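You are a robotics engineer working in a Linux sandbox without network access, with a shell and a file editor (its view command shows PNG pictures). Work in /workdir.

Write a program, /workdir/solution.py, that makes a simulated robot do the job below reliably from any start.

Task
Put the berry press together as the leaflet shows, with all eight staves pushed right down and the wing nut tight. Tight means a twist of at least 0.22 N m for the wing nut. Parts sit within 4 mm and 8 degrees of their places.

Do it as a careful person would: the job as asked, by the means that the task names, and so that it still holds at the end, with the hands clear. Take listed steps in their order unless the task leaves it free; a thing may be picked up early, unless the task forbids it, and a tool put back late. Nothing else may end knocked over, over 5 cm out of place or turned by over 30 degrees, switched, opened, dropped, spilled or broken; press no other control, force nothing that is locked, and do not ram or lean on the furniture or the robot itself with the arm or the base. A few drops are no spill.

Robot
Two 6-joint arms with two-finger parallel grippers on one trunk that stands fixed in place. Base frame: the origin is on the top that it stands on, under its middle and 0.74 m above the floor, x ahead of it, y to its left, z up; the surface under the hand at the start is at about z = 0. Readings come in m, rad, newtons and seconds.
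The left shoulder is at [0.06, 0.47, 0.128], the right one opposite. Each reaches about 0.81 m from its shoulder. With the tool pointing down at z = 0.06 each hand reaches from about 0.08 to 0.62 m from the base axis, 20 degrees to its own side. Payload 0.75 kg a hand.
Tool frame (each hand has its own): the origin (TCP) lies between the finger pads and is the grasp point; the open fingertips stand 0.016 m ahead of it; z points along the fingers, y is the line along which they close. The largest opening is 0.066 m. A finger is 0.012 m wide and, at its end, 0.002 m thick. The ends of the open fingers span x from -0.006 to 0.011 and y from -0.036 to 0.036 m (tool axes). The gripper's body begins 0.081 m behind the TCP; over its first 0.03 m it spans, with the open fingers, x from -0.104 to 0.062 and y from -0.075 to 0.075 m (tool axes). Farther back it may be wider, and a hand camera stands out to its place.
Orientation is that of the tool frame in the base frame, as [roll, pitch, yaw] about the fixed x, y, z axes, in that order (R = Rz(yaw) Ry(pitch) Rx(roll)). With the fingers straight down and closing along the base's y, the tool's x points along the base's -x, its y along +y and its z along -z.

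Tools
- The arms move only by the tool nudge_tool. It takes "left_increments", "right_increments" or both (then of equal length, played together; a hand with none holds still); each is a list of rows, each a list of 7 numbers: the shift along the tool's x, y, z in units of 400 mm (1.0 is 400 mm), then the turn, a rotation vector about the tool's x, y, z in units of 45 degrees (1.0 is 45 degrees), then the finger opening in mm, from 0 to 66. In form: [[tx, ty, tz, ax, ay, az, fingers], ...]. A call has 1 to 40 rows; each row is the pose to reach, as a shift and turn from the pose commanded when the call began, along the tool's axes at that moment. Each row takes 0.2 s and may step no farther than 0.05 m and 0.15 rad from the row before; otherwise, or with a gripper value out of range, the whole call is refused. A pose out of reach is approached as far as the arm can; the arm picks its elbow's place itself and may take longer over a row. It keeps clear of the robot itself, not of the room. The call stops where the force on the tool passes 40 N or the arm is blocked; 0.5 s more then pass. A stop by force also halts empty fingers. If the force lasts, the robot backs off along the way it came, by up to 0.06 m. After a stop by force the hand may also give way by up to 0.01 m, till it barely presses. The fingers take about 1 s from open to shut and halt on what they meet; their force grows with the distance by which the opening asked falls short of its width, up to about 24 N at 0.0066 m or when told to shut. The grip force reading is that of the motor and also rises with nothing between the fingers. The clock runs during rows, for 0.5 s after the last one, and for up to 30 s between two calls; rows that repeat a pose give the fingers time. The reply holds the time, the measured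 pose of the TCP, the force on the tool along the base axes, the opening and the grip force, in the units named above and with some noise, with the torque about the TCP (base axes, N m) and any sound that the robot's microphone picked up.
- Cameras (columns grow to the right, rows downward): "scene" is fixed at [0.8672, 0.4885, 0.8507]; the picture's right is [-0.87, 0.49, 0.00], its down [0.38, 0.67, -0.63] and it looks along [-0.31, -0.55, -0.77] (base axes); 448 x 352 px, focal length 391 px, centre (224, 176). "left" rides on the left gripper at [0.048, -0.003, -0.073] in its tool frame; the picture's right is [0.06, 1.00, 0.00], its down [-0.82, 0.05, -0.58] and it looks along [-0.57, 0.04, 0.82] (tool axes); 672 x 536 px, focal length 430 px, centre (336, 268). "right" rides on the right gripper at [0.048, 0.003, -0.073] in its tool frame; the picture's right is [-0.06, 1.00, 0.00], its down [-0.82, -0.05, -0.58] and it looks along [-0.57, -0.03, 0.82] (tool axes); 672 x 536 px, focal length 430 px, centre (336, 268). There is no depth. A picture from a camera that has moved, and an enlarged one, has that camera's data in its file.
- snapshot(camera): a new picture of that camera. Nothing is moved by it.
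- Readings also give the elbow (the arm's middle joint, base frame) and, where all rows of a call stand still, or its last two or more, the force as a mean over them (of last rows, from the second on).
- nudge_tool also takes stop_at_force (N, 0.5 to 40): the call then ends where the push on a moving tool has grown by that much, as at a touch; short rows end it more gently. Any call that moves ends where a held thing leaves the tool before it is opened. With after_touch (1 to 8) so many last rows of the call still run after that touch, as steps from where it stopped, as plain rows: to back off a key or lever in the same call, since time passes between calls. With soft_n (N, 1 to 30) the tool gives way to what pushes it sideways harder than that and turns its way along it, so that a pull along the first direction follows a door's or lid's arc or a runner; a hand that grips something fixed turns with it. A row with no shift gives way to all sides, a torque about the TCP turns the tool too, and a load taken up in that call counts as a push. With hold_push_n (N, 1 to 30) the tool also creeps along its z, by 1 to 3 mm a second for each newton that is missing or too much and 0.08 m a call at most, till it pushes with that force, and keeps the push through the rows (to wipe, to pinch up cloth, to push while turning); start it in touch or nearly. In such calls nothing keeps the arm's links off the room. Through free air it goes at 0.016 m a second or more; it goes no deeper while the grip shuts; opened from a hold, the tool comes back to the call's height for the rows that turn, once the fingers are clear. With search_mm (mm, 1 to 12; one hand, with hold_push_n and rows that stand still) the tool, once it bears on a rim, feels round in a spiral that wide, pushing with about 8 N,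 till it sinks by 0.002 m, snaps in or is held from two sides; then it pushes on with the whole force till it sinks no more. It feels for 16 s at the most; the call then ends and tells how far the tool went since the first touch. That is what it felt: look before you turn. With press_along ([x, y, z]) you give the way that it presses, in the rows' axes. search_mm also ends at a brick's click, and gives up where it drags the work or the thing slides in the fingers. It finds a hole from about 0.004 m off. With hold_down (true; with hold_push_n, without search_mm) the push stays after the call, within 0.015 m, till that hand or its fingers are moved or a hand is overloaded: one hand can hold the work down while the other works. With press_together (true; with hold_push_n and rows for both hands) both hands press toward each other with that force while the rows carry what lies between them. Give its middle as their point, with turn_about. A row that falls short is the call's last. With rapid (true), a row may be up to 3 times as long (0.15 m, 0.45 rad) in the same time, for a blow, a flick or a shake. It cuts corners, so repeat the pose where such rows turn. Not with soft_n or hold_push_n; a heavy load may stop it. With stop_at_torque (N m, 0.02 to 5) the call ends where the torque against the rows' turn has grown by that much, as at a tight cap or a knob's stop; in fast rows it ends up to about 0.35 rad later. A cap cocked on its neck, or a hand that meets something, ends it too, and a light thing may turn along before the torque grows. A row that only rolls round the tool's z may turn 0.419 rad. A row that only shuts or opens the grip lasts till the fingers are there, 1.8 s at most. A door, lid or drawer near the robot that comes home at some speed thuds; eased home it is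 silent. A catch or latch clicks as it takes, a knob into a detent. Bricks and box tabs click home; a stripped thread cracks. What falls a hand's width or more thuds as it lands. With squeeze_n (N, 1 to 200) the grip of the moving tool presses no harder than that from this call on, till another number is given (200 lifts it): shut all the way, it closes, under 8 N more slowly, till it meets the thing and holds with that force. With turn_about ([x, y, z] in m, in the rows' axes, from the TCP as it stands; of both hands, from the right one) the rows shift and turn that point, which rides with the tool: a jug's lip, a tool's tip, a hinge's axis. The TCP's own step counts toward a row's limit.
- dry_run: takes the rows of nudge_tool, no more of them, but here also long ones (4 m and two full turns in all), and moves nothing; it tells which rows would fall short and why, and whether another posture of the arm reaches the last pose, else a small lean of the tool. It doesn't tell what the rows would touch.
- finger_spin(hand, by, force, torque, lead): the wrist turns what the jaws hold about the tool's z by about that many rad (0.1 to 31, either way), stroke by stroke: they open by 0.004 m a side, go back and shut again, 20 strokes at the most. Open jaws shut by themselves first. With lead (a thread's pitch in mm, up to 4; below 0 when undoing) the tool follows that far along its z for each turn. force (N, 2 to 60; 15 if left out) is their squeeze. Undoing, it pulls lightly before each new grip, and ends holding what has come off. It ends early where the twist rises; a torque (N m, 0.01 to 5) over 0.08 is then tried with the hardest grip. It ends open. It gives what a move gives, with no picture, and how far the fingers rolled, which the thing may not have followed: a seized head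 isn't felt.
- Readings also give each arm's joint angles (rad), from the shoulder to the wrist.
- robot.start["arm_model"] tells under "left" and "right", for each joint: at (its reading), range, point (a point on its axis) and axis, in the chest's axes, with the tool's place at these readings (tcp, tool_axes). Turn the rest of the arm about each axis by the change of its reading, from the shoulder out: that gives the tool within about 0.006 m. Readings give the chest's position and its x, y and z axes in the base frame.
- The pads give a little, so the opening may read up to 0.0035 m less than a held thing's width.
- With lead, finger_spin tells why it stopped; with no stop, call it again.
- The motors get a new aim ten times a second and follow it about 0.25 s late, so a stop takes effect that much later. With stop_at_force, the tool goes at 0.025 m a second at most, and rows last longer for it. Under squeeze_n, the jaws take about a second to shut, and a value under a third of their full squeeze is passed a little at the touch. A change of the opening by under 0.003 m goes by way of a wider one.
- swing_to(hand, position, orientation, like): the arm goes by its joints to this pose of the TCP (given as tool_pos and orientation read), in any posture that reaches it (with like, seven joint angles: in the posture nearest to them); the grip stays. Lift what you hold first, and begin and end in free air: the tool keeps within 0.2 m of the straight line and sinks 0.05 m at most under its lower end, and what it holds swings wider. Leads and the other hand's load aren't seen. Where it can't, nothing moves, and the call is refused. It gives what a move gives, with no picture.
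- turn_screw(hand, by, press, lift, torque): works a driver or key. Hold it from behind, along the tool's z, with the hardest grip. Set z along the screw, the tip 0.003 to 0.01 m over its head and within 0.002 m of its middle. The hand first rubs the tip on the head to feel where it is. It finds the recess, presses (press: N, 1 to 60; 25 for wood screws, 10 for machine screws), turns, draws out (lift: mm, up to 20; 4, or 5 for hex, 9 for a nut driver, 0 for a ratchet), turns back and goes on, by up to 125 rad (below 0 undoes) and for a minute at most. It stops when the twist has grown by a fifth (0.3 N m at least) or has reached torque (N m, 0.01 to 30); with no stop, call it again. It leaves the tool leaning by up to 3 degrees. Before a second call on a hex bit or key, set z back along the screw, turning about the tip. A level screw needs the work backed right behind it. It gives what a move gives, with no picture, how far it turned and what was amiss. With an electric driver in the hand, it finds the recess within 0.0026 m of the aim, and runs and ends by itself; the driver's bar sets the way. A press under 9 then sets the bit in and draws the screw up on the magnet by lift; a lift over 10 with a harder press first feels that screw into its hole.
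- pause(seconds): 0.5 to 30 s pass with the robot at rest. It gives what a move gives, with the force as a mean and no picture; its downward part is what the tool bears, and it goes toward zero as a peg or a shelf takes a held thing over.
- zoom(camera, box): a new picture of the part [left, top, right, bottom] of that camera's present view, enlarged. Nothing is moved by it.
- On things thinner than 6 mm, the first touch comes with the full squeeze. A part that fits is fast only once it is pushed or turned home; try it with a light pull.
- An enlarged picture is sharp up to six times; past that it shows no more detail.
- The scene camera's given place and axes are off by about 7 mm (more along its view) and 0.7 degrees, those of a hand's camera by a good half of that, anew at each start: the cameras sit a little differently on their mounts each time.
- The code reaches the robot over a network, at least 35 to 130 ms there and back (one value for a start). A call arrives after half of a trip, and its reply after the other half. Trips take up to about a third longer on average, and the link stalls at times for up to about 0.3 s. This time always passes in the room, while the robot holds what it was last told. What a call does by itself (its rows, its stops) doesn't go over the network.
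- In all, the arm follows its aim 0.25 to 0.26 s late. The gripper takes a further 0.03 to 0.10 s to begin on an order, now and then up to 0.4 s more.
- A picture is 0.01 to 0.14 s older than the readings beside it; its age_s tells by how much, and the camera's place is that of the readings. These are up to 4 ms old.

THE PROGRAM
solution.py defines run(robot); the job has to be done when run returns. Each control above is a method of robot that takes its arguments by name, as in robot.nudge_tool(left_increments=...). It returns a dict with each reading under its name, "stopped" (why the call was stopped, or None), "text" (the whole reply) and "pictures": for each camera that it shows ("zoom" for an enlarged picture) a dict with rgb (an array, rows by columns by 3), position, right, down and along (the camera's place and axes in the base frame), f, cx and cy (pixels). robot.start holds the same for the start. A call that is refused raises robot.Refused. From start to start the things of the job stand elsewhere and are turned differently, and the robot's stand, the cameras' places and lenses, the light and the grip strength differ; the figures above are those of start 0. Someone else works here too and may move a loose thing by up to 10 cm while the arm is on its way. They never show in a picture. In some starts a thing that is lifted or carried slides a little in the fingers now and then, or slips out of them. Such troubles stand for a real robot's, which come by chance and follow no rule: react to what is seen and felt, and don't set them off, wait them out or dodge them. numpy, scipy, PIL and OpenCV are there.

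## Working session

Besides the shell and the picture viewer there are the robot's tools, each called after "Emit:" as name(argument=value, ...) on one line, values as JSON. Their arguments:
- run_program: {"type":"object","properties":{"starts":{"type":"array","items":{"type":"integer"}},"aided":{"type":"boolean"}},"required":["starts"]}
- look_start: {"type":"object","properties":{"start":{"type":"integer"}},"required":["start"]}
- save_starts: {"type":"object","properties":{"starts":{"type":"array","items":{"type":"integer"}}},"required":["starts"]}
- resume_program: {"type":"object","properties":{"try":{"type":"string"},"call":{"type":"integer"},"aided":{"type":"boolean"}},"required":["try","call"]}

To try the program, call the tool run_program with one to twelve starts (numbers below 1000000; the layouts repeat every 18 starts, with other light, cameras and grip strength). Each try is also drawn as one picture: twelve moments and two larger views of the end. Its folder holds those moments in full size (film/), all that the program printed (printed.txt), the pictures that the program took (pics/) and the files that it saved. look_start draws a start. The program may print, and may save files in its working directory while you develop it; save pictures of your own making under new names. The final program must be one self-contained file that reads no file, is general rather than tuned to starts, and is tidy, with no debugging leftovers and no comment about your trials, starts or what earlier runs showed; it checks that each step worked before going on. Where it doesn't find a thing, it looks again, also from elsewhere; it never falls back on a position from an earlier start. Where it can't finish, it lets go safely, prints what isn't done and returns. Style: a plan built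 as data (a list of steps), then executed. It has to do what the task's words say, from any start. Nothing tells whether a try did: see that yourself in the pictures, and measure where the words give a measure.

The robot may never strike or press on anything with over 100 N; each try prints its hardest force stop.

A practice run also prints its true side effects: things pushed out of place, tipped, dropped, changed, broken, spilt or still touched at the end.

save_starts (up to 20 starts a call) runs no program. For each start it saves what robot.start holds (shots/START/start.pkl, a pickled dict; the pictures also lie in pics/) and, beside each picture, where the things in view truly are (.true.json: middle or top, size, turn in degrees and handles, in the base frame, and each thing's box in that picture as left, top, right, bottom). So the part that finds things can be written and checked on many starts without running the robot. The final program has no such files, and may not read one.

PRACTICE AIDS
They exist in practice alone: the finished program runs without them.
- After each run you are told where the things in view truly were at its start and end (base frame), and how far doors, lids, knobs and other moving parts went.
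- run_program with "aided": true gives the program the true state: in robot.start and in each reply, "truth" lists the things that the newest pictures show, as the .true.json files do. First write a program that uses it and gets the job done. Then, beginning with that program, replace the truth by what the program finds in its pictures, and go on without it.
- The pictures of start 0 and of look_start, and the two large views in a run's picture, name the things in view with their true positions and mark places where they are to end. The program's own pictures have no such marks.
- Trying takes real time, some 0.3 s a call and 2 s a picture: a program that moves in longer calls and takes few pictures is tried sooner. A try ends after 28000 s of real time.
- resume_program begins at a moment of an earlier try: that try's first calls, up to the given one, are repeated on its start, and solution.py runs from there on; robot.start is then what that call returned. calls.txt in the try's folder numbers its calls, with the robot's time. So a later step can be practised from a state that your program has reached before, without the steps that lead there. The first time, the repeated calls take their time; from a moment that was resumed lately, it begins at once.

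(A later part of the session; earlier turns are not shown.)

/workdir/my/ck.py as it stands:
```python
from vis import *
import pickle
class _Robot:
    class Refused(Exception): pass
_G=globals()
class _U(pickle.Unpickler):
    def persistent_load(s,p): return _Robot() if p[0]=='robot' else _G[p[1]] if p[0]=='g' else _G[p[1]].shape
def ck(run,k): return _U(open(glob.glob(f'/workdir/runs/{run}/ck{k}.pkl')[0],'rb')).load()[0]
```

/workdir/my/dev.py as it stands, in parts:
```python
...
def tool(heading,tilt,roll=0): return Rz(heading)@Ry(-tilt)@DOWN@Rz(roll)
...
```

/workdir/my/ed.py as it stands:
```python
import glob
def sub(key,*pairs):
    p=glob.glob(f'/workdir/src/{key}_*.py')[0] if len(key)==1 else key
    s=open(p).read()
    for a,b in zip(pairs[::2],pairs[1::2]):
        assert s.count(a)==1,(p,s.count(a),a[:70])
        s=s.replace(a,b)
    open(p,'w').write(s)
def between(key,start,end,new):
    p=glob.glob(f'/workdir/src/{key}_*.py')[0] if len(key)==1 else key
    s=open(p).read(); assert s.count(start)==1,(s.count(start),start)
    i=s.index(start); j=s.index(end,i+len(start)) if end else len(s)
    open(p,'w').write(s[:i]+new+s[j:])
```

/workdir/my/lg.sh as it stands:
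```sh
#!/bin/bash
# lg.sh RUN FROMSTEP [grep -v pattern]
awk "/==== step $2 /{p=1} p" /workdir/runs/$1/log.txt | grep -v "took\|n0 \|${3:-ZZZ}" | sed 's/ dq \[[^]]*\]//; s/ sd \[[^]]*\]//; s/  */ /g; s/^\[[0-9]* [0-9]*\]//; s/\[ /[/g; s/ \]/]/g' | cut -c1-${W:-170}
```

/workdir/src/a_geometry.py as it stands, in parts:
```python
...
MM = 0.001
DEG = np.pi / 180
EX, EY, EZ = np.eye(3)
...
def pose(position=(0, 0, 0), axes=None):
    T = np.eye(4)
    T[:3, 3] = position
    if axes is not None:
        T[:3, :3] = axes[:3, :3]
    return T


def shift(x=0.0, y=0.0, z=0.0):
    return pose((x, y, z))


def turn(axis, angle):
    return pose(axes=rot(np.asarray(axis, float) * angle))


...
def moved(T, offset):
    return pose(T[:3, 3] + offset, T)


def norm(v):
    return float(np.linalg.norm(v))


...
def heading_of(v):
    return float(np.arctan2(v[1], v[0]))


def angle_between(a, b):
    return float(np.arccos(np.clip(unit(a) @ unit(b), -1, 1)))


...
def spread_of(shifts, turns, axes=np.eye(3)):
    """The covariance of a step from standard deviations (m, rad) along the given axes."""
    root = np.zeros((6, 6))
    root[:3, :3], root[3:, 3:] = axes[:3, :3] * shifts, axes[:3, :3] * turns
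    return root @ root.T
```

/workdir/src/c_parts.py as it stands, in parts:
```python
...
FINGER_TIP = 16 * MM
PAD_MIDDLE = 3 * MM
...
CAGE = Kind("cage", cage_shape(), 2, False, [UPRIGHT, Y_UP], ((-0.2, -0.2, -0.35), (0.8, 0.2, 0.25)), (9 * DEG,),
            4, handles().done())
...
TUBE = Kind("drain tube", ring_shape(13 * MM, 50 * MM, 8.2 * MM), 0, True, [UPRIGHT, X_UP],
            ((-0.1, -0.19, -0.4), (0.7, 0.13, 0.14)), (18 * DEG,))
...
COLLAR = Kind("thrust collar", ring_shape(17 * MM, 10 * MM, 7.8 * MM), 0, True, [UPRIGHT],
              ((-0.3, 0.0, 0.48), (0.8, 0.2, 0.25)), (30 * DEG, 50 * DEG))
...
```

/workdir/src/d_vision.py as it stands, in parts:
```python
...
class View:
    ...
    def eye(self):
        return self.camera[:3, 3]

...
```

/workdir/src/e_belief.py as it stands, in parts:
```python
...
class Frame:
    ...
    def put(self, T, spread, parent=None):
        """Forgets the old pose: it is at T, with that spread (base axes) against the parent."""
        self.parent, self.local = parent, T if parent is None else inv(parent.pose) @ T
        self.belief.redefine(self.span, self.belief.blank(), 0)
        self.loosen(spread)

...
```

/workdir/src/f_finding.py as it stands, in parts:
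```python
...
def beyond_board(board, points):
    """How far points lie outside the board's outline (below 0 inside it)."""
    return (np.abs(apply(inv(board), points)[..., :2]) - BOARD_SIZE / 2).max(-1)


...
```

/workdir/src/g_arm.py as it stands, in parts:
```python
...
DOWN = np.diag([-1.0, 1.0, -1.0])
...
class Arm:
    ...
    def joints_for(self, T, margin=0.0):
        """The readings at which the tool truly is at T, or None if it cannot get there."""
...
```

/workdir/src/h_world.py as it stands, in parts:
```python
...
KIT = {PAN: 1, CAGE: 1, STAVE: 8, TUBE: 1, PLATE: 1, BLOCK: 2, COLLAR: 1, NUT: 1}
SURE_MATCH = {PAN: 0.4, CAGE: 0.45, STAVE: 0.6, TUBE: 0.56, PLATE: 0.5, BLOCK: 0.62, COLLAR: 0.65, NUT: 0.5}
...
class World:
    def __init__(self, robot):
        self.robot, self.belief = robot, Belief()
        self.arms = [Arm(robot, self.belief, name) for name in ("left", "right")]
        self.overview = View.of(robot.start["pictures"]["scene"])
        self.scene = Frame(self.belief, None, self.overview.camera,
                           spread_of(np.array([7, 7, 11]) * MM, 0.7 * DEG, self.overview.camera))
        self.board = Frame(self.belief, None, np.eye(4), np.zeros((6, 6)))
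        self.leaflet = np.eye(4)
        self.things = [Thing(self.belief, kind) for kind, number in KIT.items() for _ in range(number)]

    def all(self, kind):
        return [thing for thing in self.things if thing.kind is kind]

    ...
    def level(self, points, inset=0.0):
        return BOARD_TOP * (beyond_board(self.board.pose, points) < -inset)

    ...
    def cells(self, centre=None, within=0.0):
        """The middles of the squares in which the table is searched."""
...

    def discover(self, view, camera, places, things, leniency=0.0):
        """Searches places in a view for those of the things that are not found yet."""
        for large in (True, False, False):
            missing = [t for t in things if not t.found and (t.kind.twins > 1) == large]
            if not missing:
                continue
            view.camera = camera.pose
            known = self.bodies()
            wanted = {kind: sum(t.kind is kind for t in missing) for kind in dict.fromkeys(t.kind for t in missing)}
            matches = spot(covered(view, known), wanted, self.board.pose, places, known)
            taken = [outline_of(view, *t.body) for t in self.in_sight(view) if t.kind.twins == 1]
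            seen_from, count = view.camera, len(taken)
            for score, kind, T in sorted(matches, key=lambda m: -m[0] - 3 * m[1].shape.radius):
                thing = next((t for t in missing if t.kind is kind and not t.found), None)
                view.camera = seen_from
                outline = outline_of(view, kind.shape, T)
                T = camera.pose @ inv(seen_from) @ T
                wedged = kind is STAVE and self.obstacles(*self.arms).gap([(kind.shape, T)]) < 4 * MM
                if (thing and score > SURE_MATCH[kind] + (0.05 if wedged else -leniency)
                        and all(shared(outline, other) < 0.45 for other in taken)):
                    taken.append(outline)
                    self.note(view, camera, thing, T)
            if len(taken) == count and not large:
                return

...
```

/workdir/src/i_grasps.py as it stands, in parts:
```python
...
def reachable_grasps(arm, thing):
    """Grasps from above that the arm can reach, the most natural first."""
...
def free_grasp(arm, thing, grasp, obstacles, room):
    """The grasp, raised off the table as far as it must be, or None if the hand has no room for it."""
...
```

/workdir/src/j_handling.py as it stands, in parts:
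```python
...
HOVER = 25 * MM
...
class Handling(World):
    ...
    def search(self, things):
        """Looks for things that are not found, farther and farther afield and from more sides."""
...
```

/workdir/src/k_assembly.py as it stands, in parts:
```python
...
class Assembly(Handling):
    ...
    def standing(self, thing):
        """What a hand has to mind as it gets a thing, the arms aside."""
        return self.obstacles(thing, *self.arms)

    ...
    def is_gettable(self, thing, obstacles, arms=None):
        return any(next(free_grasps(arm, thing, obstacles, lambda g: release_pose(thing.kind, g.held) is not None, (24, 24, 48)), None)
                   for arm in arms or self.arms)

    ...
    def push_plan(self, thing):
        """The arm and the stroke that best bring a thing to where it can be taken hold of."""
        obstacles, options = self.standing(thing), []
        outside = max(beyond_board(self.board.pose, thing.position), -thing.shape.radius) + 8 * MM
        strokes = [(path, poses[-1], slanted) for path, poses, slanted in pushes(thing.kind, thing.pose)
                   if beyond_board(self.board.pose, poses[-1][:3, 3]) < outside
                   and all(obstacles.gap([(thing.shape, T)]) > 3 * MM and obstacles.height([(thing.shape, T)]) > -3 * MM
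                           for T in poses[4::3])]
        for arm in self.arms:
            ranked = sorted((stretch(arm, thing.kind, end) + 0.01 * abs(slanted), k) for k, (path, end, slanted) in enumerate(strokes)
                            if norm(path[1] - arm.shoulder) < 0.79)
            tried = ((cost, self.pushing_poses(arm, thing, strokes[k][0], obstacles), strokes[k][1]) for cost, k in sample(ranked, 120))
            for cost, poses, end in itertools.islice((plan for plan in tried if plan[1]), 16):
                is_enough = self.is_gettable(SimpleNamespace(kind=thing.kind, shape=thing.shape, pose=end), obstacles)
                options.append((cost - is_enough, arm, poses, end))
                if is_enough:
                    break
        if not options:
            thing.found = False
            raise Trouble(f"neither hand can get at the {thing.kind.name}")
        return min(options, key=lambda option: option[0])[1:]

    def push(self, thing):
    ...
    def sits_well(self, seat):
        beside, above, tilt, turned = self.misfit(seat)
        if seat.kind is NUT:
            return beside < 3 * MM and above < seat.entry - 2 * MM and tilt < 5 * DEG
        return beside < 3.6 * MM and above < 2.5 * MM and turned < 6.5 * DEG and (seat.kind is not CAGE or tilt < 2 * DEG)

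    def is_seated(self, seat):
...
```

View /workdir/my/b.png

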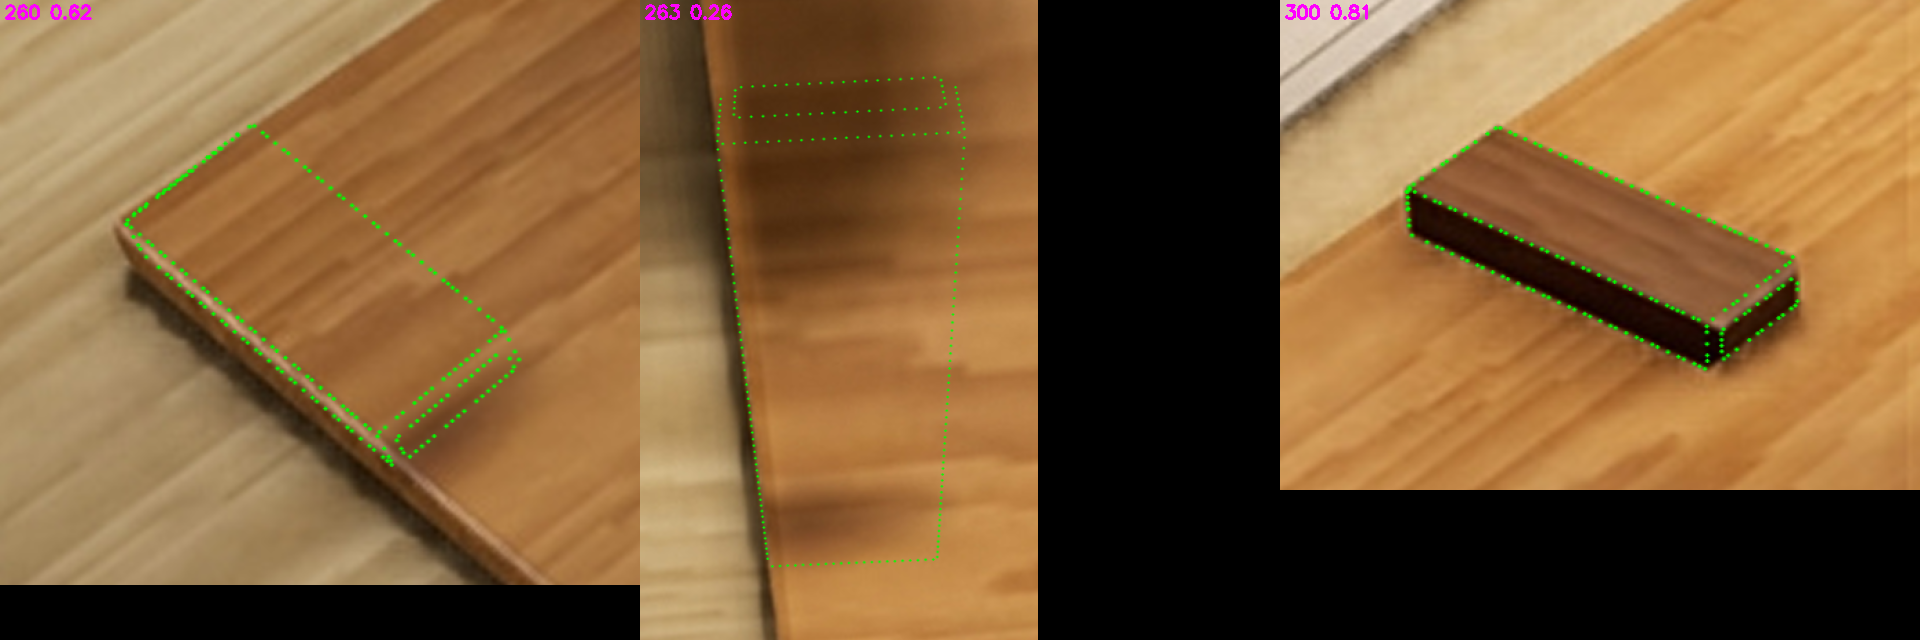

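```bash
cd /workdir/my && python3 - <<'EOF'
from ed import *
sub('h','''        self.leaflet = np.eye(4)
''','''        self.leaflet, self.mirages = np.eye(4), {kind: [] for kind in KIT}
''','''                if (thing and score > SURE_MATCH[kind] + (0.05 if wedged else -leniency)
''','''                if (thing and score > SURE_MATCH[kind] + (0.05 if wedged else -leniency) + self.distrust(kind, T)
''','''    def discover(self, view,''','''    def distrust(self, kind, T):
        """How much better a match has to be where a closer look has shown no such thing before."""
        times = sum(norm(T[:3, 3] - P[:3, 3]) < 12 * MM and abs(abs(T[2, 2]) - abs(P[2, 2])) < 0.5 for P in self.mirages[kind])
        return min(0.15, 0.06 * times)

    def discover(self, view,''')
sub('j','''        thing.found = False
        self.discover(view, arm.camera, self.cells(thing.position, 0.11), [thing])
''','''        thing.found = False
        self.mirages[thing.kind].append(thing.pose)
        self.discover(view, arm.camera, self.cells(thing.position, 0.11), [thing])
''')
EOF
W=100 ./lg.sh 034_start83 15 "see#.*\(pan\|cage\|nut\|block\|plate\|stave\)\|is_seated\|recover\|search\|relay" | sed -n 1,100p | awk '/==== step 16/{exit} {print}' | cut -c1-70
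```

```text
 ==== step 15 fit the thrust collar
 push thrust collar
 r 21 rows at [308. -499. 279.] err [-1.9 0.9 1.4] 0.7° w37.1
 l 21 rows at [711. 272. 91.] err [-0.2 1.1 2.2] 0.2° w29.9
 see#365 l>collar 0.67 n161 [1.6 0. 1.1] [-0.5 -0.1 -0.6]
 see#366 l>collar 0.67 n161 [-0.3 0. 0.3] [-0.2 0. -0.4]
 l 10 rows at [739. 263. 61.] err [-0.2 0.3 1.1] 0.1° w0.1
 l 38 rows at [765. 315. 24.] err [-1.1 0.9 -10.5] 0.9° w0.1
 l 7 rows at [740. 322. 79.] err [-0.6 0.9 -10.1] 0.9° w0.1
 see#367 l>collar 0.28 n61 [-9.7 0.2 -0.5] [0.2 0.3 0.2]
 see#368 l>collar 0.28 n61 [-9.7 0.2 -0.5] [0.2 0.3 0.2]
 see#369 s>collar 0.92 n112 [-0.7 -2.3 -3.2] [-0.3 0.1 -0.]
 push thrust collar
 l 10 rows at [712. 271. 87.] err [1.1 0.2 -2.1] 0.3° w29.9
 see#370 l>collar 0.66 n168 [1.3 -0. 0.8] [-0.5 -0.1 -0.6]
 see#371 l>collar 0.64 n168 [-0.2 0. 0.2] [-0.2 0. -0.4]
 l 10 rows at [739. 263. 62.] err [-0.1 0.3 1.6] 0.4° w0.0
 l 38 rows at [766. 315. 23.] err [-0.4 1.6 -11.9] 1.0° w0.0
 l 7 rows at [739. 322. 79.] err [-1.1 0.5 -10.2] 0.9° w0.0
 see#372 l>collar 0.20 n160 [12. 3. 0.5] [0.1 -0. -1.3]
 see#373 l>collar 0.20 n160 [12. 3. 0.5] [0.1 -0. -1.3]
 see#374 s>collar 0.93 n112 [-0.7 -2.4 -3.3] [-0.3 -0.1 -0.]
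 push thrust collar
 l 10 rows at [711. 271. 85.] err [0.1 -0.4 -4.1] 0.4° w30.0
 see#375 l>collar 0.65 n181 [1.1 -0.1 0.6] [-0.3 -0.1 -0.7]
 see#376 l>collar 0.65 n181 [-0.1 0. 0.1] [-0.2 -0. 0.1]
 l 10 rows at [739. 262. 63.] err [0.1 -1.6 2.8] 0.5° w0.2
 l 38 rows at [764. 316. 24.] err [-1.7 2. -11.] 1.0° w0.2
 l 7 rows at [738. 324. 79.] err [-1.5 2. -10.1] 1.1° w0.2
 see#377 l>collar 0.23 n154 [1.8 -27.8 1.2] [-0.4 -0.1 -0.6]
 see#378 l>collar 0.23 n154 [1.8 -27.8 1.2] [-0.4 -0.1 -0.6]
 see#379 s>collar 0.93 n112 [-0.6 -2.1 -2.9] [-0.2 -0.1 0.]
 push thrust collar
 l 10 rows at [711. 273. 86.] err [0.1 2.2 -3.] 0.5° w30.1
 see#380 l>collar 0.61 n181 [1. -0.4 0.2] [-0.4 -0. -0.]
 see#381 l>collar 0.61 n181 [0. -0. -0.] [-0.2 0. -0.]
 l 10 rows at [738. 263. 63.] err [0.1 0.1 2.8] 0.2° w0.0
 l 38 rows at [764. 315. 23.] err [-1.8 1.3 -11.9] 0.7° w0.0
 l 7 rows at [738. 322. 78.] err [-1.3 0.4 -11.6] 0.9° w0.0
 see#382 l>collar 0.41 n158 [2.3 -29.4 0.8] [-0.5 -0. -0.1]
 see#383 l>collar 0.41 n158 [2.3 -29.4 0.8] [-0.5 -0. -0.1]
 see#384 s>collar 0.93 n111 [-0.7 -2.5 -3.4] [-0.3 -0.1 -0.]
 push thrust collar
 l 10 rows at [711. 271. 86.] err [-0. -0.4 -2.8] 0.3° w29.9
 see#385 l>collar 0.65 n171 [1.1 -0.2 0.4] [-0.5 0.1 -0.5]
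 see#386 l>collar 0.63 n171 [-0.1 0. 0.1] [-0.2 0.1 -0.2]
 l 10 rows at [738. 263. 62.] err [-0.4 -0.2 2.4] 0.4° w0.0
 l 38 rows at [765. 314. 25.] err [-0.8 -0. -9.9] 0.7° w0.0
 l 7 rows at [740. 322. 81.] err [-0. 0.3 -8.4] 0.8° w0.0
 see#387 l>collar 0.18 n159 [14.5 2.4 0.5] [-0.1 0.3 0.1]
 see#388 l>collar 0.18 n159 [14.5 2.4 0.5] [-0.1 0.3 0.1]
 PRINT fit the thrust collar: the thrust collar cannot be taken the ri
 l 21 rows at [310. 500. 279.] err [0.4 -0.2 0.9] 0.5° w30.2
 see#390 s>collar 0.93 n111 [-0.7 -2.4 -3.3] [-0.2 0. 0.]
 push thrust collar
 l 21 rows at [711. 270. 90.] err [-0.4 -0.9 0.8] 0.2° w30.2
 see#391 l>collar 0.71 n159 [0.8 -0.1 0.5] [-0.4 -0. 0.4]
 see#392 l>collar 0.69 n159 [-0.1 -0. 0.1] [-0.2 0. -0.5]
 l 10 rows at [738. 264. 59.] err [-0. 0.4 -0.8] 0.2° w0.1
 l 38 rows at [765. 315. 24.] err [-0.4 0.9 -11.4] 1.1° w0.1
 l 7 rows at [739. 323. 79.] err [-0.9 1. -10.5] 1.0° w0.1
 see#393 l>collar 0.21 n161 [10.9 3.3 0.2] [0.1 0.4 0.]
 see#394 l>collar 0.21 n161 [10.9 3.3 0.2] [0.1 0.4 0.]
 see#395 s>collar 0.93 n112 [-0.6 -2.1 -3.] [-0.2 -0.1 0.]
 push thrust collar
 l 10 rows at [711. 271. 82.] err [-0.4 -0.5 -6.9] 0.5° w30.3
 see#396 l>collar 0.62 n181 [0.9 -0. 0.4] [-0.3 0.1 -0.6]
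 see#397 l>collar 0.63 n181 [-0.1 -0. 0.1] [-0.1 0.1 0.1]
 l 10 rows at [739. 262. 65.] err [0.4 -1.1 5.3] 0.5° w0.0
 l 38 rows at [765. 315. 25.] err [-1.1 1.3 -9.8] 1.1° w0.0
 l 7 rows at [740. 322. 79.] err [-0.1 0.7 -10.3] 1.2° w0.0
 see#398 l>collar 0.23 n56 [-11. 0.7 -0.5] [0.1 0.1 -0.2]
 see#399 l>collar 0.23 n56 [-11. 0.7 -0.5] [0.1 0.1 -0.2]
 see#400 s>collar 0.93 n112 [-0.7 -2.6 -3.5] [-0.3 -0.1 0.]
 push thrust collar
 l 10 rows at [711. 272. 86.] err [0. 0.4 -2.8] 0.5° w30.0
 see#401 l>collar 0.65 n174 [0.7 0. 0.3] [-0.3 -0. -0.6]
 see#402 l>collar 0.64 n174 [-0. 0. 0.1] [-0.1 -0. -0.4]
 l 10 rows at [739. 265. 64.] err [0.5 1.3 3.7] 0.3° w0.2
 l 38 rows at [765. 315. 24.] err [-0.5 1.5 -10.5] 0.8° w0.2
 l 7 rows at [738. 322. 79.] err [-1. -0.1 -10.5] 0.7° w0.2
 see#403 l>collar 0.19 n157 [11.3 3. 0.1] [0. 0.2 -0.3]
 see#404 l>collar 0.19 n157 [11.3 3. 0.1] [0. 0.2 -0.3]
 see#405 s>collar 0.93 n111 [-0.7 -2.5 -3.4] [-0.3 0. -0.1]
 push thrust collar
 l 10 rows at [712. 272. 86.] err [0.7 0.5 -3.1] 0.4° w30.1
 see#406 l>collar 0.64 n171 [0.8 -0.2 0.3] [-0.3 -0.1 -0.4]
 see#407 l>collar 0.64 n171 [-0.1 -0. 0.1] [-0.1 -0. -0.3]
 l 10 rows at [738. 263. 63.] err [-0. -0.2 3.4] 0.3° w0.0
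 l 38 rows at [765. 315. 25.] err [-1. 1.5 -10.3] 0.9° w0.0
 l 7 rows at [739. 323. 79.] err [-0.5 1.2 -10.4] 0.8° w0.0
 see#408 l>collar 0.19 n182 [19.3 2.5 1.1] [0.1 -0.3 0.8]
 see#409 l>collar 0.19 n182 [19.3 2.5 1.1] [0.1 -0.3 0.8]
 see#410 s>collar 0.94 n112 [-0.7 -2.5 -3.4] [-0.3 0. -0.1]
 push thrust collar
 l 10 rows at [711. 271. 86.] err [0.1 -0.2 -2.8] 0.1° w30.0
 see#411 l>collar 0.64 n168 [0.7 0.1 0.3] [-0.3 0.1 -0.6]
 see#412 l>collar 0.66 n168 [-0.1 0. 0.1] [-0.1 0. 0.1]
 l 10 rows at [737. 262. 62.] err [-0.8 -1. 1.9] 0.1° w0.0
 l 38 rows at [764. 315. 25.] err [-1.3 1.4 -9.8] 1.0° w0.0
```

```bash
cd /workdir/my && W=100 ./lg.sh 034_start83 15 "see#\|is_seated\|recover\|search\|relay" | awk '/==== step 16/{exit} {print}' | sed -n '56,100p' | cut -c1-70; grep -n "def beyond_board" -A6 ../src/*.py; grep -n "^BOARD_SIZE\|^FINGER_TIP\|PAD_MIDDLE =" ../src/*.py
```

```text
 l 21 rows at [311. 499. 278.] err [0.9 -1.1 0.3] 0.5° w30.2
 push thrust collar
 l 21 rows at [711. 272. 90.] err [-0.2 0.6 0.6] 0.2° w30.2
 l 10 rows at [737. 263. 59.] err [-1.5 -0.2 -1.2] 0.5° w0.0
 l 38 rows at [766. 315. 25.] err [0.2 1. -9.8] 1.0° w0.0
 l 7 rows at [740. 322. 81.] err [0.3 0.7 -8.6] 0.8° w0.0
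 pick left thrust collar 
 l 10 rows at [720. 291. 66.] err [0.8 -0.2 1.3] 0.5° w42.0
 l 9 rows at [753. 288. 22.] err [-0.2 1.4 0.3] 0.7° w42.0
 shut_on left thrust collar 
 l 6 rows at [735. 290. 64.] err [-0.1 1.6 -10.8] 1.0° w32.8
 put_down left 
 l 33 rows at [453. -24. 62.] err [1.7 0.8 -1.1] 0.1° w32.8
 l 6 rows at [452. -26. 36.] err [0. 0.2 1.8] 0.9° w32.8
 let_go left 
 l 6 rows at [438. -2. 75.] err [-0. -0.7 -6.3] 0.6° w48.4
 l 25 rows at [311. 500. 279.] err [1. 0. 1.5] 0.8° w48.4
 pick right thrust collar 
 r 27 rows at [450. -34. 86.] err [-0.4 -0.1 -1.8] 0.4° w51.9
 r 9 rows at [453. -28. 34.] err [0.9 0.2 0.7] 0.3° w52.0
 shut_on right thrust collar 
 r 5 rows at [452. -26. 74.] err [-0. 2. -4.1] 0.4° w33.3
 r 23 rows at [482. -248. 213.] err [-0.7 0.5 -4.5] 0.5° w33.3
 line_up thrust collar 
 r 10 rows at [484. -247. 209.] err [0.8 0.9 -1.2] 0.2° w33.3
 r 10 rows at [483. -247. 210.] err [-0.4 0.8 -0.3] 0.2° w33.3
 r 6 rows at [482. -248. 196.] err [-1.4 0.2 0.5] 0.2° w33.3
 r 4 rows at [482. -247. 179.] err [-0.8 0.8 4.5] 0.6° w33.3
 PUSH thrust collar 0 True rise -0.1
 let_go right pan
 r 5 rows at [484. -248. 224.] err [0.6 0.3 4.] 0.5° w41.0
 SEAT thrust collar beside 1.3 above 0.0 tilt 0.1 turned 0.4
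../src/f_finding.py:8:def beyond_board(board, points):
../src/f_finding.py-9-    """How far points lie outside the board's outline (below 0 inside it)."""
../src/f_finding.py-10-    return (np.abs(apply(inv(board), points)[..., :2]) - BOARD_SIZE / 2).max(-1)
../src/f_finding.py-11-
../src/f_finding.py-12-
../src/f_finding.py-13-def tints(rgb):
../src/f_finding.py-14-    """Lightness, redness and yellowness."""
../src/c_parts.py:6:BOARD_SIZE = np.array([329, 819]) * MM
../src/c_parts.py:9:FINGER_TIP = 16 * MM
../src/c_parts.py:10:PAD_MIDDLE = 3 * MM
```

```bash
cd /workdir/my && cat > t48.py <<'EOF'
from ck import *
job=ck('034_start83',15); job.mirages={k:[] for k in KIT}
c=job.all(COLLAR)[0]; a=job.arms[0]; print(c.position,beyond_board(job.board.pose,c.position))
ob=job.standing(c); out=[]
for g in reachable_grasps(a,c):
    big=replace(g,pinch=replace(g.pinch,give=.03),opening=g.opening-.01)
    f=free_grasp(a,c,big,ob,1.5*MM)
    T=c.pose@g.tool
    if f: out.append((round(norm(f.tool[:3,3]-g.tool[:3,3])*1e3,1),round(angle_between(T[:3,2],-EZ)/DEG),round(heading_of(T[:3,2])/DEG),T[2,0].round(1),a.joints_for(T).round(2).tolist()))
for o in sorted(out)[:8]: print(o)
print(sorted({round(angle_between((c.pose@g.tool)[:3,2],-EZ)/DEG) for g in reachable_grasps(a,c)}))
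EOF
OMP_NUM_THREADS=1 python3 t48.py
```

```text
[0.7585 0.2831 0.005 ] 0.01943712952980023
(9.0, 38, -15, np.float64(-0.6), [0.25, 1.15, 0.52, 0.03, 0.84, 0.02])
(9.0, 38, 0, np.float64(0.6), [0.31, 1.16, 0.51, -0.23, 0.88, -2.7])
(10.5, 45, -15, np.float64(-0.7), [0.25, 1.03, 0.8, 0.03, 0.54, 0.02])
(12.5, 38, -30, np.float64(0.6), [0.2, 1.16, 0.51, 0.29, 0.88, 2.73])
(14.6, 45, -30, np.float64(-0.7), [0.19, 1.07, 0.73, 0.44, 0.65, -0.56])
(15.7, 52, -45, np.float64(-0.8), [0.11, 1.12, 0.69, 0.86, 0.75, -1.13])
(16.1, 56, -45, np.float64(-0.8), [0.1, 1.1, 0.77, 1.03, 0.69, -1.29])
(21.4, 60, -45, np.float64(-0.9), [0.1, 1.09, 0.83, 1.21, 0.66, -1.47])
[38, 45, 52, 56, 60]
```

```bash
cd /workdir/my && python3 - <<'EOF'
from ed import *
between('k','        points = np.c_[np.array(path)[:, :2], np.full','            joints = list(itertools.takewhile','''        floor, top = self.level(np.array(path), -8 * MM).max(), own.points[:, 2].max()
        heights = [height for height in (floor + 3 * MM, floor + 6.5 * MM) if height < top - 2.5 * MM]
        points = np.vstack([[*path[0][:2], HOVER], np.array(path) * [1, 1, 0]])
        pitches, swings = np.arange(10, 65, 3) * DEG, np.array([0, 12, -12, 24, -24, 45, -45, 70, -70]) * DEG
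        for height, pitch, swing in itertools.product(heights, pitches, swings):
            tool = turn(EZ, outward + swing) @ turn(EY, -pitch) @ pose(axes=DOWN) @ shift(-PAD_MIDDLE, 0, -FINGER_TIP)
            poses = [moved(tool, point + (height + 6 * MM * np.sin(pitch)) * EZ) for point in points]
''')
EOF
cat > t48.py <<'EOF'
from ck import *
job=ck('034_start83',15); job.mirages={k:[] for k in KIT}
c=job.all(COLLAR)[0]
for k in range(3):
    t0=time.time(); arm,poses,end=job.push_plan(c); print(arm.name,c.position,end[:3,3],poses[1][:3,3],poses[-1][:3,3],time.time()-t0)
    c.put(end,spread_of(1*MM,1*DEG)); g=job.is_gettable(c,job.standing(c)); print(g)
    if g: break
EOF
OMP_NUM_THREADS=1 python3 t48.py;  W=110 ./lg.sh 034_start78 11 "see#.*\(pan\|cage\|nut\|block\|plate\|stave\|collar\)\|recover\|search\|relay" | awk '/==== step 12/{exit} {print}'
```

```text
left [0.7585 0.2831 0.005 ] [0.7553 0.3225 0.005 ] [0.7505 0.2595 0.0245] [0.752  0.3084 0.0245] 0.3099045753479004
True
 ==== step 11 fit the drain tube
 is_seated drain tube
 l 21 rows at [308. 500. 283.] err [-1.6 -0.3 5.] 1.0° w45.9
 pick right drain tube 
 r 25 rows at [611. -401. 119.] err [0.2 0.7 1.1] 0.3° w43.9
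 see#275 r>tube 0.83 n172 [-0.1 0.7 0.4] [0.1 -0.3 -0.4]
 see#276 r>tube 0.82 n172 [0. 0.1 0.2] [0. -0.1 -0.1]
 r 9 rows at [611. -400. 64.] err [-0.1 1.4 0.6] 0.2° w43.9
 shut_on right drain tube 
 r 5 rows at [610. -400. 104.] err [-1. 1.5 -3.8] 0.5° w24.7
 r 29 rows at [428. -279. 245.] err [-0.7 -0.6 0.6] 0.3° w24.7
 line_up drain tube 
 see#277 r>tube 0.69 n201 [0.6 -0.3 -0.1] [-0.2 -1.2 0.]
 see#278 r>tube 0.65 n206 [-0.1 0.3 0.2] [0.7 0.3 0.]
 see#279 r>tube 0.68 n201 [0. 0. 0.1] [-0.1 -0.1 -0.]
 r 10 rows at [429. -278. 238.] err [0.2 -0.1 0.3] 0.2° w24.7
 r 7 rows at [429. -279. 224.] err [-0.2 -0.2 2.] 0.5° w24.7
 r 18 rows at [429. -278. 112.] err [0.5 0.3 3.4] 0.2° w24.7
 PUSH drain tube 0 True rise 21.5
 let_go right pan
 r 10 rows at [428. -277. 215.] err [-1.2 1.7 1.2] 0.3° w32.8
 is_seated drain tube
 see#288 r>tube 0.78 n130 [-0.3 0.9 0.9] [0.5 0.2 -0.]
 see#289 r>tube 0.83 n130 [-0.5 1.6 4.2] [-0.2 0.1 0.]
 SEAT drain tube beside 1.5 above 3.6 tilt 0.2 turned 0.2
 inspect right 
 r 21 rows at [411. -288. 291.] err [-0.4 0. 1.] 0.3° w32.8
 see#297 r>tube 0.77 n115 [-0. -0.6 -0.5] [0.4 -0.2 -0.1]
 see#298 r>tube 0.78 n116 [-0.5 -1. 1.8] [0.6 -0.8 0.1]
 SEAT drain tube beside 1.2 above 2.8 tilt 0.1 turned 0.1
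 PRINT fit the drain tube: not right yet
 is_seated drain tube
 see#303 r>tube 0.76 n115 [-0.1 -0.2 0.4] [0.2 -0.1 0.2]
 see#304 r>tube 0.79 n115 [-0.5 -0.5 2.3] [0.4 -0.6 -0.1]
 SEAT drain tube beside 1.1 above 2.8 tilt 0.1 turned 0.2
 inspect right 
 r 7 rows at [412. -289. 289.] err [0.4 -0.4 -0.1] 0.1° w32.8
 see#312 r>tube 0.77 n114 [-0. -0.3 0.6] [0.1 -0.2 0.1]
 see#313 r>tube 0.78 n116 [-0.4 -0.6 1.9] [0.3 -0.7 0.2]
 SEAT drain tube beside 1.0 above 2.9 tilt 0.2 turned 0.3
 take_back drain tube
 r 25 rows at [428. -278. 125.] err [-0.4 0. -1.7] 0.4° w35.0
 see#314 r>tube 0.83 n162 [-0.2 0.2 -0.8] [-0. 0.1 -0.1]
 r 8 rows at [431. -275. 111.] err [2.9 2.1 17.6] 2.1° w35.0
 r 6 rows at [428. -277. 149.] err [-1.4 0.5 0.7] 0.1° w35.0
 PRINT fit the drain tube: the right fingers did not get to their place
 is_seated drain tube
 see#324 r>tube 0.83 n148 [0.1 0.4 -0.1] [-0. 0.1 -0.1]
 see#325 r>tube 0.84 n148 [0.1 0.5 0.] [-0. 0.1 -0.]
 SEAT drain tube beside 1.2 above 2.1 tilt 0.1 turned 0.2
 is_seated drain tube
 see#330 r>tube 0.85 n148 [0. 0.3 0.1] [-0. 0.1 0.1]
 see#331 r>tube 0.85 n148 [0. 0.3 0.2] [-0. 0.1 0.4]
 SEAT drain tube beside 1.2 above 2.0 tilt 0.1 turned 0.2
```

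```bash
cd /workdir && cat runs/02[4-6]_*/log.txt runs/03[24]_*/log.txt | grep SEAT | python3 -c "
import sys,re,numpy as np,collections
D=collections.defaultdict(list)
for l in sys.stdin:
    m=re.search(r'SEAT (.*) beside (\S+) above (\S+) tilt (\S+) turned (\S+)',l); D[m[1]].append([float(x) for x in m.groups()[1:]])
for k,v in D.items():
    v=np.array(v); print(k,len(v)); 
    for j,n in enumerate(['beside','above','tilt','turned']): print('   ',n,np.percentile(v[:,j],[1,50,90]).round(1),np.sort(v[:,j])[-8:])
"; W=110 my/lg.sh 034_start82 4 "see#\|recover\|search\|relay" | awk '/==== step 5/{exit} {print}' | tail -32
```

```text
cage 42
    beside [0.2 0.6 1. ] [0.9 0.9 0.9 1.  1.  1.  1.  1. ]
    above [-0.6 -0.3 -0. ] [-0.1 -0.1 -0.  -0.  -0.  -0.  -0.   2. ]
    tilt [0.  0.2 0.4] [0.4 0.4 0.4 0.4 0.4 0.4 0.5 1.1]
    turned [0.  0.5 1. ] [0.9 1.  1.  1.  1.1 1.1 1.2 1.5]
stave 334
    beside [0.1 0.5 0.9] [1.8 1.9 1.9 1.9 2.4 2.4 2.4 2.5]
    above [-2.7  0.   0.4] [4.  5.2 5.4 5.5 5.8 6.5 6.6 6.7]
    tilt [0.  0.6 1.3] [2.1 2.1 2.2 2.5 2.5 2.5 2.6 2.6]
    turned [0.1 0.7 1.5] [2.7 2.7 2.8 2.8 3.3 3.3 3.4 3.4]
drain tube 43
    beside [0.3 0.8 1.2] [1.2 1.2 1.2 1.2 1.2 1.3 1.5 1.6]
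    above [0.2 0.4 2.1] [0.7 2.  2.1 2.1 2.8 2.8 2.9 3.6]
    tilt [0.  0.2 0.5] [0.4 0.4 0.5 0.5 0.6 0.8 1.2 1.9]
    turned [0.  0.3 0.5] [0.5 0.5 0.5 0.5 0.6 0.8 1.3 1.9]
pressing plate 38
    beside [0.2 0.8 0.9] [0.9 0.9 0.9 0.9 1.  1.1 1.2 1.6]
    above [-0.1  0.2  0.4] [0.3 0.4 0.4 0.4 0.5 0.5 0.6 0.6]
    tilt [0.  0.2 0.4] [0.3 0.3 0.4 0.4 0.4 0.5 0.5 0.6]
    turned [0.  0.2 0.4] [0.3 0.3 0.4 0.4 0.5 0.5 0.5 0.6]
pressing block 75
    beside [0.2 1.  1.4] [1.4 1.5 1.5 1.6 1.6 1.6 1.8 2. ]
    above [-1.3 -0.3  0. ] [-0.   0.1  0.1  0.1  0.1  0.2  0.2  0.3]
    tilt [0.1 0.5 1.1] [1.1 1.1 1.2 1.2 1.3 1.3 1.5 2.4]
    turned [0.2 0.5 1.2] [1.2 1.2 1.3 1.3 1.4 1.4 1.5 2.4]
thrust collar 36
    beside [0.4 0.7 1. ] [0.9 1.  1.  1.  1.  1.  1.2 1.3]
    above [0.  0.3 0.4] [0.4 0.4 0.4 0.4 0.4 0.4 0.7 1. ]
    tilt [0.  0.2 0.3] [0.3 0.3 0.3 0.3 0.3 0.4 0.4 0.6]
    turned [0.1 0.3 0.4] [0.4 0.4 0.4 0.4 0.4 0.5 0.5 0.6]
wing nut 36
    beside [0.1 0.4 0.6] [0.5 0.5 0.6 0.6 0.7 0.7 0.7 1.4]
    above [7.4 8.9 9.2] [9.2 9.2 9.2 9.2 9.3 9.3 9.3 9.4]
    tilt [0.2 0.5 0.9] [0.7 0.7 0.8 0.9 0.9 1.1 1.4 4.4]
    turned [14.9 48.2 71.4] [66.7 67.3 68.1 69.8 72.9 82.7 84.3 86.2]
 let_go right cage
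 r 5 rows at [422. -190. 170.] err [-1.4 2.2 -1.2] 0.7° w17.5
 is_seated stave
 SEAT stave beside 1.8 above 4.0 tilt 1.6 turned 3.4
 inspect right 
 r 26 rows at [380. -228. 304.] err [-0.3 0.1 0.7] 0.2° w17.5
 SEAT stave beside 1.9 above 5.2 tilt 2.0 turned 3.4
 PRINT fit stave 2: not right yet
 is_seated stave
 SEAT stave beside 1.9 above 5.4 tilt 2.1 turned 3.3
 inspect right 
 r 7 rows at [380. -228. 305.] err [-1. 0.2 0.2] 0.2° w17.5
 SEAT stave beside 1.9 above 5.5 tilt 2.2 turned 3.3
 take_back stave
 r 22 rows at [423. -193. 172.] err [0.5 0.4 0.9] 0.2° w19.8
 r 8 rows at [424. -192. 139.] err [-0.3 0.9 0.9] 0.4° w19.8
 shut_on right stave 
 r 7 rows at [424. -192. 207.] err [0.1 0.7 -4.] 0.6° w9.8
 r 10 rows at [423. -192. 203.] err [-0. -0.1 -2.4] 0.3° w9.8
 line_up stave 
 r 10 rows at [424. -193. 198.] err [-0. -0.8 -0.3] 0.4° w9.8
 r 6 rows at [423. -191. 185.] err [-0.5 1.4 2.1] 0.4° w9.8
 r 4 rows at [423. -191. 175.] err [-1.1 1.6 2.5] 0.6° w9.8
 r 8 rows at [424. -189. 138.] err [-0. 2.9 12.1] 1.2° w9.8
 r 9 rows at [424. -189. 137.] err [-2.3 4.9 11.8] 1.4° w9.8
 r 9 rows at [424. -190. 127.] err [-3.8 5.4 1.2] 0.7° w9.7
 r 2 rows at [424. -190. 126.] err [-0.1 2. 0.9] 0.5° w9.7
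 PUSH stave 0 True rise -5.6
 let_go right cage
 r 5 rows at [423. -191. 169.] err [-0.8 1.5 -1.6] 0.4° w18.0
 is_seated stave
 SEAT stave beside 0.9 above -2.9 tilt 1.5 turned 2.2
```

```bash
cd /workdir/my && python3 - <<'EOF'
from ed import *
sub('k','''        return beside < 3.6 * MM and above < 2.5 * MM and turned < 6.5 * DEG and (seat.kind is not CAGE or tilt < 2 * DEG)
''','''        is_down = above < (5 if seat.kind is TUBE else 2.5) * MM    # the plate that rests on the tube shows its height better
        return is_down and beside < 3.6 * MM and turned < 6.5 * DEG and (seat.kind is not CAGE or tilt < 2 * DEG)
''')
sub('l','tries=8','tries=12')
EOF
export OMP_NUM_THREADS=1; python3 mock.py 0 1 2 3 4 5 6 7 8 9 10 11 12 13 14 15 16 17 2>&1 | cut -c1-330
```

```text
0 23s 250 calls 2418 rows SITE [ 0.48 -0.24] R:cage(t11 s0) R:tube(t40 s52) ->0.38,-0.42 R:tube(t0 s0) R:plate(t1 s15) R:block(t0 s0) R:block(t7 s7) L:collar(t49 s82) ->0.40,-0.05 R:collar(t0 s0) L:nut(t22 s23) ->0.40,-0.05 R:nut(t0 s0) OK
1 23s 256 calls 2475 rows R:cage(t0 s0) ->0.27,-0.27 R:collar(t52 s52) ->0.58,-0.31 SITE [ 0.46 -0.22] R:cage(t0 s0) R:tube(t0 s0) R:plate(t2 s15) R:block(t12 s7) R:block(t56 s90) ->0.40,-0.46 R:block(t0 s0) R:collar(t0 s0) L:nut(t30 s30) ->0.40,-0.01 R:nut(t0 s0) OK
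2 25s 264 calls 2512 rows R:cage(t0 s0) ->0.27,-0.23 R:tube(t1 s0) ->0.46,-0.45 SITE [ 0.45 -0.21] R:cage(t0 s0) R:tube(t0 s0) R:plate(t6 s8) R:block(t20 s0) R:block(t45 s45) ->0.53,-0.41 R:block(t0 s0) L:collar(t27 s22) ->0.39,-0.02 R:collar(t0 s0) L:nut(t8 s8) ->0.39,-0.02 R:nut(t0 s0) OK
3 22s 257 calls 2385 rows R:cage(t0 s0) ->0.50,-0.36 SITE [ 0.46 -0.22] R:cage(t0 s0) R:tube(t0 s0) R:plate(t6 s8) R:block(t6 s90) ->0.39,-0.42 R:block(t0 s0) R:block(t8 s8) L:collar(t7 s8) ->0.38,-0.02 R:collar(t0 s0) L:nut(t15 s15) ->0.38,-0.02 R:nut(t0 s0) OK
4 26s 259 calls 2514 rows R:cage(t0 s0) ->0.43,-0.54 SITE [ 0.46 -0.23] R:cage(t0 s0) R:tube(t30 s60) ->0.38,-0.42 R:tube(t0 s0) R:plate(t0 s0) R:block(t15 s15) L:block(t45 s45) ->0.54,-0.06 R:block(t22 s22) R:collar(t1 s0) L:nut(t23 s22) ->0.40,-0.08 R:nut(t0 s0) OK
5 26s 266 calls 2486 rows R:cage(t0 s0) ->0.62,-0.43 R:block(t0 s0) ->0.28,-0.27 SITE [ 0.43 -0.22] R:cage(t0 s0) R:tube(t45 s45) ->0.59,-0.37 R:tube(t0 s0) R:plate(t0 s0) R:block(t0 s0) R:block(t16 s0) L:collar(t38 s38) ->0.38,-0.03 R:collar(t0 s0) L:nut(t0 s0) ->0.38,0.00 R:nut(t0 s0) OK
6 27s 247 calls 2364 rows R:cage(t0 s0) ->0.61,-0.54 SITE [ 0.46 -0.3 ] R:cage(t0 s0) R:tube(t0 s0) R:plate(t4 s8) R:block(t7 s8) R:block(t56 s56) ->0.61,-0.42 R:block(t0 s0) R:collar(t15 s15) L:nut(t38 s38) ->0.39,-0.12 R:nut(t0 s0) OK
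7 25s 256 calls 2434 rows R:cage(t0 s0) ->0.36,-0.43 R:block(t8 s7) ->0.61,-0.47 SITE [ 0.46 -0.22] R:cage(t0 s0) R:tube(t0 s0) R:plate(t5 s8) R:block(t0 s0) R:block(t22 s22) L:collar(t56 s56) ->0.39,-0.04 R:collar(t0 s0) L:nut(t15 s15) ->0.38,-0.01 R:nut(t0 s0) OK
8 23s 256 calls 2465 rows R:cage(t0 s0) ->0.56,-0.44 SITE [ 0.45 -0.22] R:cage(t0 s0) R:tube(t7 s0) R:plate(t1 s0) R:block(t0 s0) R:block(t52 s52) ->0.51,-0.43 R:block(t0 s0) L:collar(t7 s8) ->0.38,0.01 R:collar(t0 s0) L:nut(t15 s15) ->0.38,-0.02 R:nut(t0 s0) OK
9 19s 246 calls 2265 rows SITE [ 0.47 -0.24] R:cage(t8 s0) R:tube(t15 s15) ->0.59,-0.40 R:tube(t0 s0) R:plate(t30 s30) R:block(t0 s0) R:block(t52 s52) ->0.47,-0.43 R:block(t0 s0) R:collar(t23 s23) L:nut(t15 s15) ->0.39,-0.04 R:nut(t0 s0) OK
10 17s 237 calls 2167 rows R:cage(t0 s0) ->0.48,-0.54 SITE [ 0.39 -0.23] R:cage(t0 s0) R:tube(t0 s0) R:plate(t0 s0) R:block(t15 s0) R:block(t7 s7) R:collar(t22 s23) L:nut(t15 s15) ->0.34,-0.08 R:nut(t0 s0) OK
11 23s 276 calls 2615 rows R:block(t0 s0) ->0.33,-0.30 R:block(t0 s0) ->0.39,-0.51 SITE [ 0.48 -0.25] R:cage(t10 s0) R:tube(t0 s0) R:plate(t45 s45) ->0.53,-0.46 R:plate(t0 s0) R:block(t8 s8) R:block(t0 s0) L:collar(t38 s38) ->0.44,-0.04 R:collar(t0 s0) L:nut(t38 s38) ->0.45,-0.03 R:nut(t8 s8) ->0.44,-0.07 R:nut(t0 s0) OK
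12 23s 257 calls 2393 rows R:cage(t0 s0) ->0.61,-0.54 R:block(t0 s0) ->0.55,-0.34 SITE [ 0.46 -0.22] R:cage(t0 s0) R:tube(t1 s0) R:plate(t4 s8) R:block(t0 s0) R:block(t23 s23) R:collar(t30 s30) L:nut(t15 s15) ->0.39,-0.05 R:nut(t15 s15) ->0.40,-0.41 R:nut(t0 s0) OK
  start 30 held/nut at [0.71 0.25 0.08] goal 27 palm/leaflet at [ 0.24 -0.19  0.06] [ 0.4  0.9  0.8 -0.3  0.8 -2.6] [ 1.4  0.9  0.8 -0.5  0.9 -2.3]
   0.1 ['30 held/nut at [0.71 0.25 0.08]', '-31 upper/leaflet at [ 0.47 -0.06  0.16]', '-1 palm/leaflet at [ 0.23 -0.18  0.16]']
   0.27 ['30 held/nut at [0.71 0.25 0.08]', '19 upper/leaflet at [0.5  0.09 0.34]', '-12 palm/leaflet at [ 0.23 -0.16  0.17]']
  start 30 held/nut at [0.71 0.25 0.08] goal 27 palm/leaflet at [ 0.24 -0.19  0.06] [ 0.4  0.9  0.8 -0.3  0.8 -2.6] [ 1.4  0.9  0.8 -0.5  0.9 -2.3]
   0.1 ['30 held/nut at [0.71 0.25 0.08]', '-31 upper/leaflet at [ 0.47 -0.06  0.16]', '-1 palm/leaflet at [ 0.23 -0.18  0.16]']
   0.27 ['30 held/nut at [0.71 0.25 0.08]', '19 upper/leaflet at [0.5  0.09 0.34]', '-12 palm/leaflet at [ 0.23 -0.16  0.17]']
  start 30 f/arm at [0.66 0.28 0.08] goal 10 palm/leaflet at [ 0.3  -0.17  0.06] [ 0.1  0.9  1.   1.   1.2 -1.6] [ 1.4  1.   0.7 -0.7  1.   1.1]
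   0.1 ['30 f/arm at [0.66 0.28 0.08]', '-37 upper/leaflet at [ 0.4  -0.1   0.13]', '-6 palm/leaflet at [ 0.3  -0.17  0.14]']
   0.27 ['30 f/arm at [0.66 0.28 0.08]', '10 upper/leaflet at [0.44 0.03 0.29]', '-4 palm/leaflet at [ 0.29 -0.15  0.18]']
  start 30 f/arm at [0.66 0.28 0.08] goal 10 palm/leaflet at [ 0.3  -0.17  0.06] [ 0.1  0.9  1.   1.   1.2 -1.6] [ 1.4  1.   0.7 -0.7  1.   1.1]
   0.1 ['30 f/arm at [0.66 0.28 0.08]', '-37 upper/leaflet at [ 0.4  -0.1   0.13]', '-6 palm/leaflet at [ 0.3  -0.17  0.14]']
   0.27 ['30 f/arm at [0.66 0.28 0.08]', '10 upper/leaflet at [0.44 0.03 0.29]', '-4 palm/leaflet at [ 0.29 -0.15  0.18]']
13 39s 279 calls 2697 rows R:cage(t8 s0) ->0.31,-0.25 R:block(t0 s0) ->0.40,-0.43 SITE [ 0.47 -0.24] R:cage(t0 s0) R:tube(t30 s30) ->0.60,-0.49 R:tube(t0 s0) R:plate(t1 s15) R:block(t0 s0) R:block(t15 s15) L:collar(t38 s38) ->0.23,-0.19 [the left arm finds no free way] ->0.46,0.03 R:collar(t22 s22) L:nut(t56 s56) ->0.30,-0.18 [t
14 35s 278 calls 2728 rows R:cage(t0 s0) ->0.52,-0.46 R:block(t0 s0) ->0.58,-0.32 SITE [ 0.46 -0.23] R:cage(t0 s0) L:tube(t44 s52) ->0.39,-0.08 R:tube(t0 s0) R:plate(t2 s15) R:block(t0 s0) R:block(t30 s30) L:collar(t52 s52) ->0.39,-0.09 R:collar(t0 s0) L:nut(t8 s8) ->0.39,-0.02 R:nut(t15 s15) ->0.39,-0.42 R:nut(t0 s0) OK
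15 25s 259 calls 2451 rows R:cage(t0 s0) ->0.45,-0.38 SITE [ 0.45 -0.22] R:cage(t0 s0) R:tube(t7 s8) ->0.51,-0.43 R:tube(t0 s0) R:plate(t0 s0) R:block(t0 s0) R:block(t31 s30) L:collar(t38 s38) ->0.40,-0.07 R:collar(t0 s0) L:nut(t22 s22) ->0.40,-0.05 R:nut(t0 s0) OK
16 28s 259 calls 2512 rows SITE [ 0.48 -0.32] R:cage(t9 s0) R:tube(t8 s83) ->0.49,-0.53 R:tube(t38 s52) ->0.46,-0.56 R:tube(t0 s0) R:plate(t0 s15) R:block(t0 s0) R:block(t8 s7) L:collar(t21 s23) ->0.42,-0.06 R:collar(t0 s0) L:nut(t30 s30) ->0.43,-0.08 R:nut(t0 s0) OK
17 23s 249 calls 2341 rows R:cage(t0 s0) ->0.55,-0.49 R:block(t0 s0) ->0.40,-0.36 SITE [ 0.43 -0.19] R:cage(t0 s0) R:tube(t0 s0) R:plate(t0 s0) R:block(t0 s0) R:block(t30 s30) R:collar(t15 s15) L:nut(t15 s15) ->0.39,-0.01 R:nut(t0 s0) OK
```

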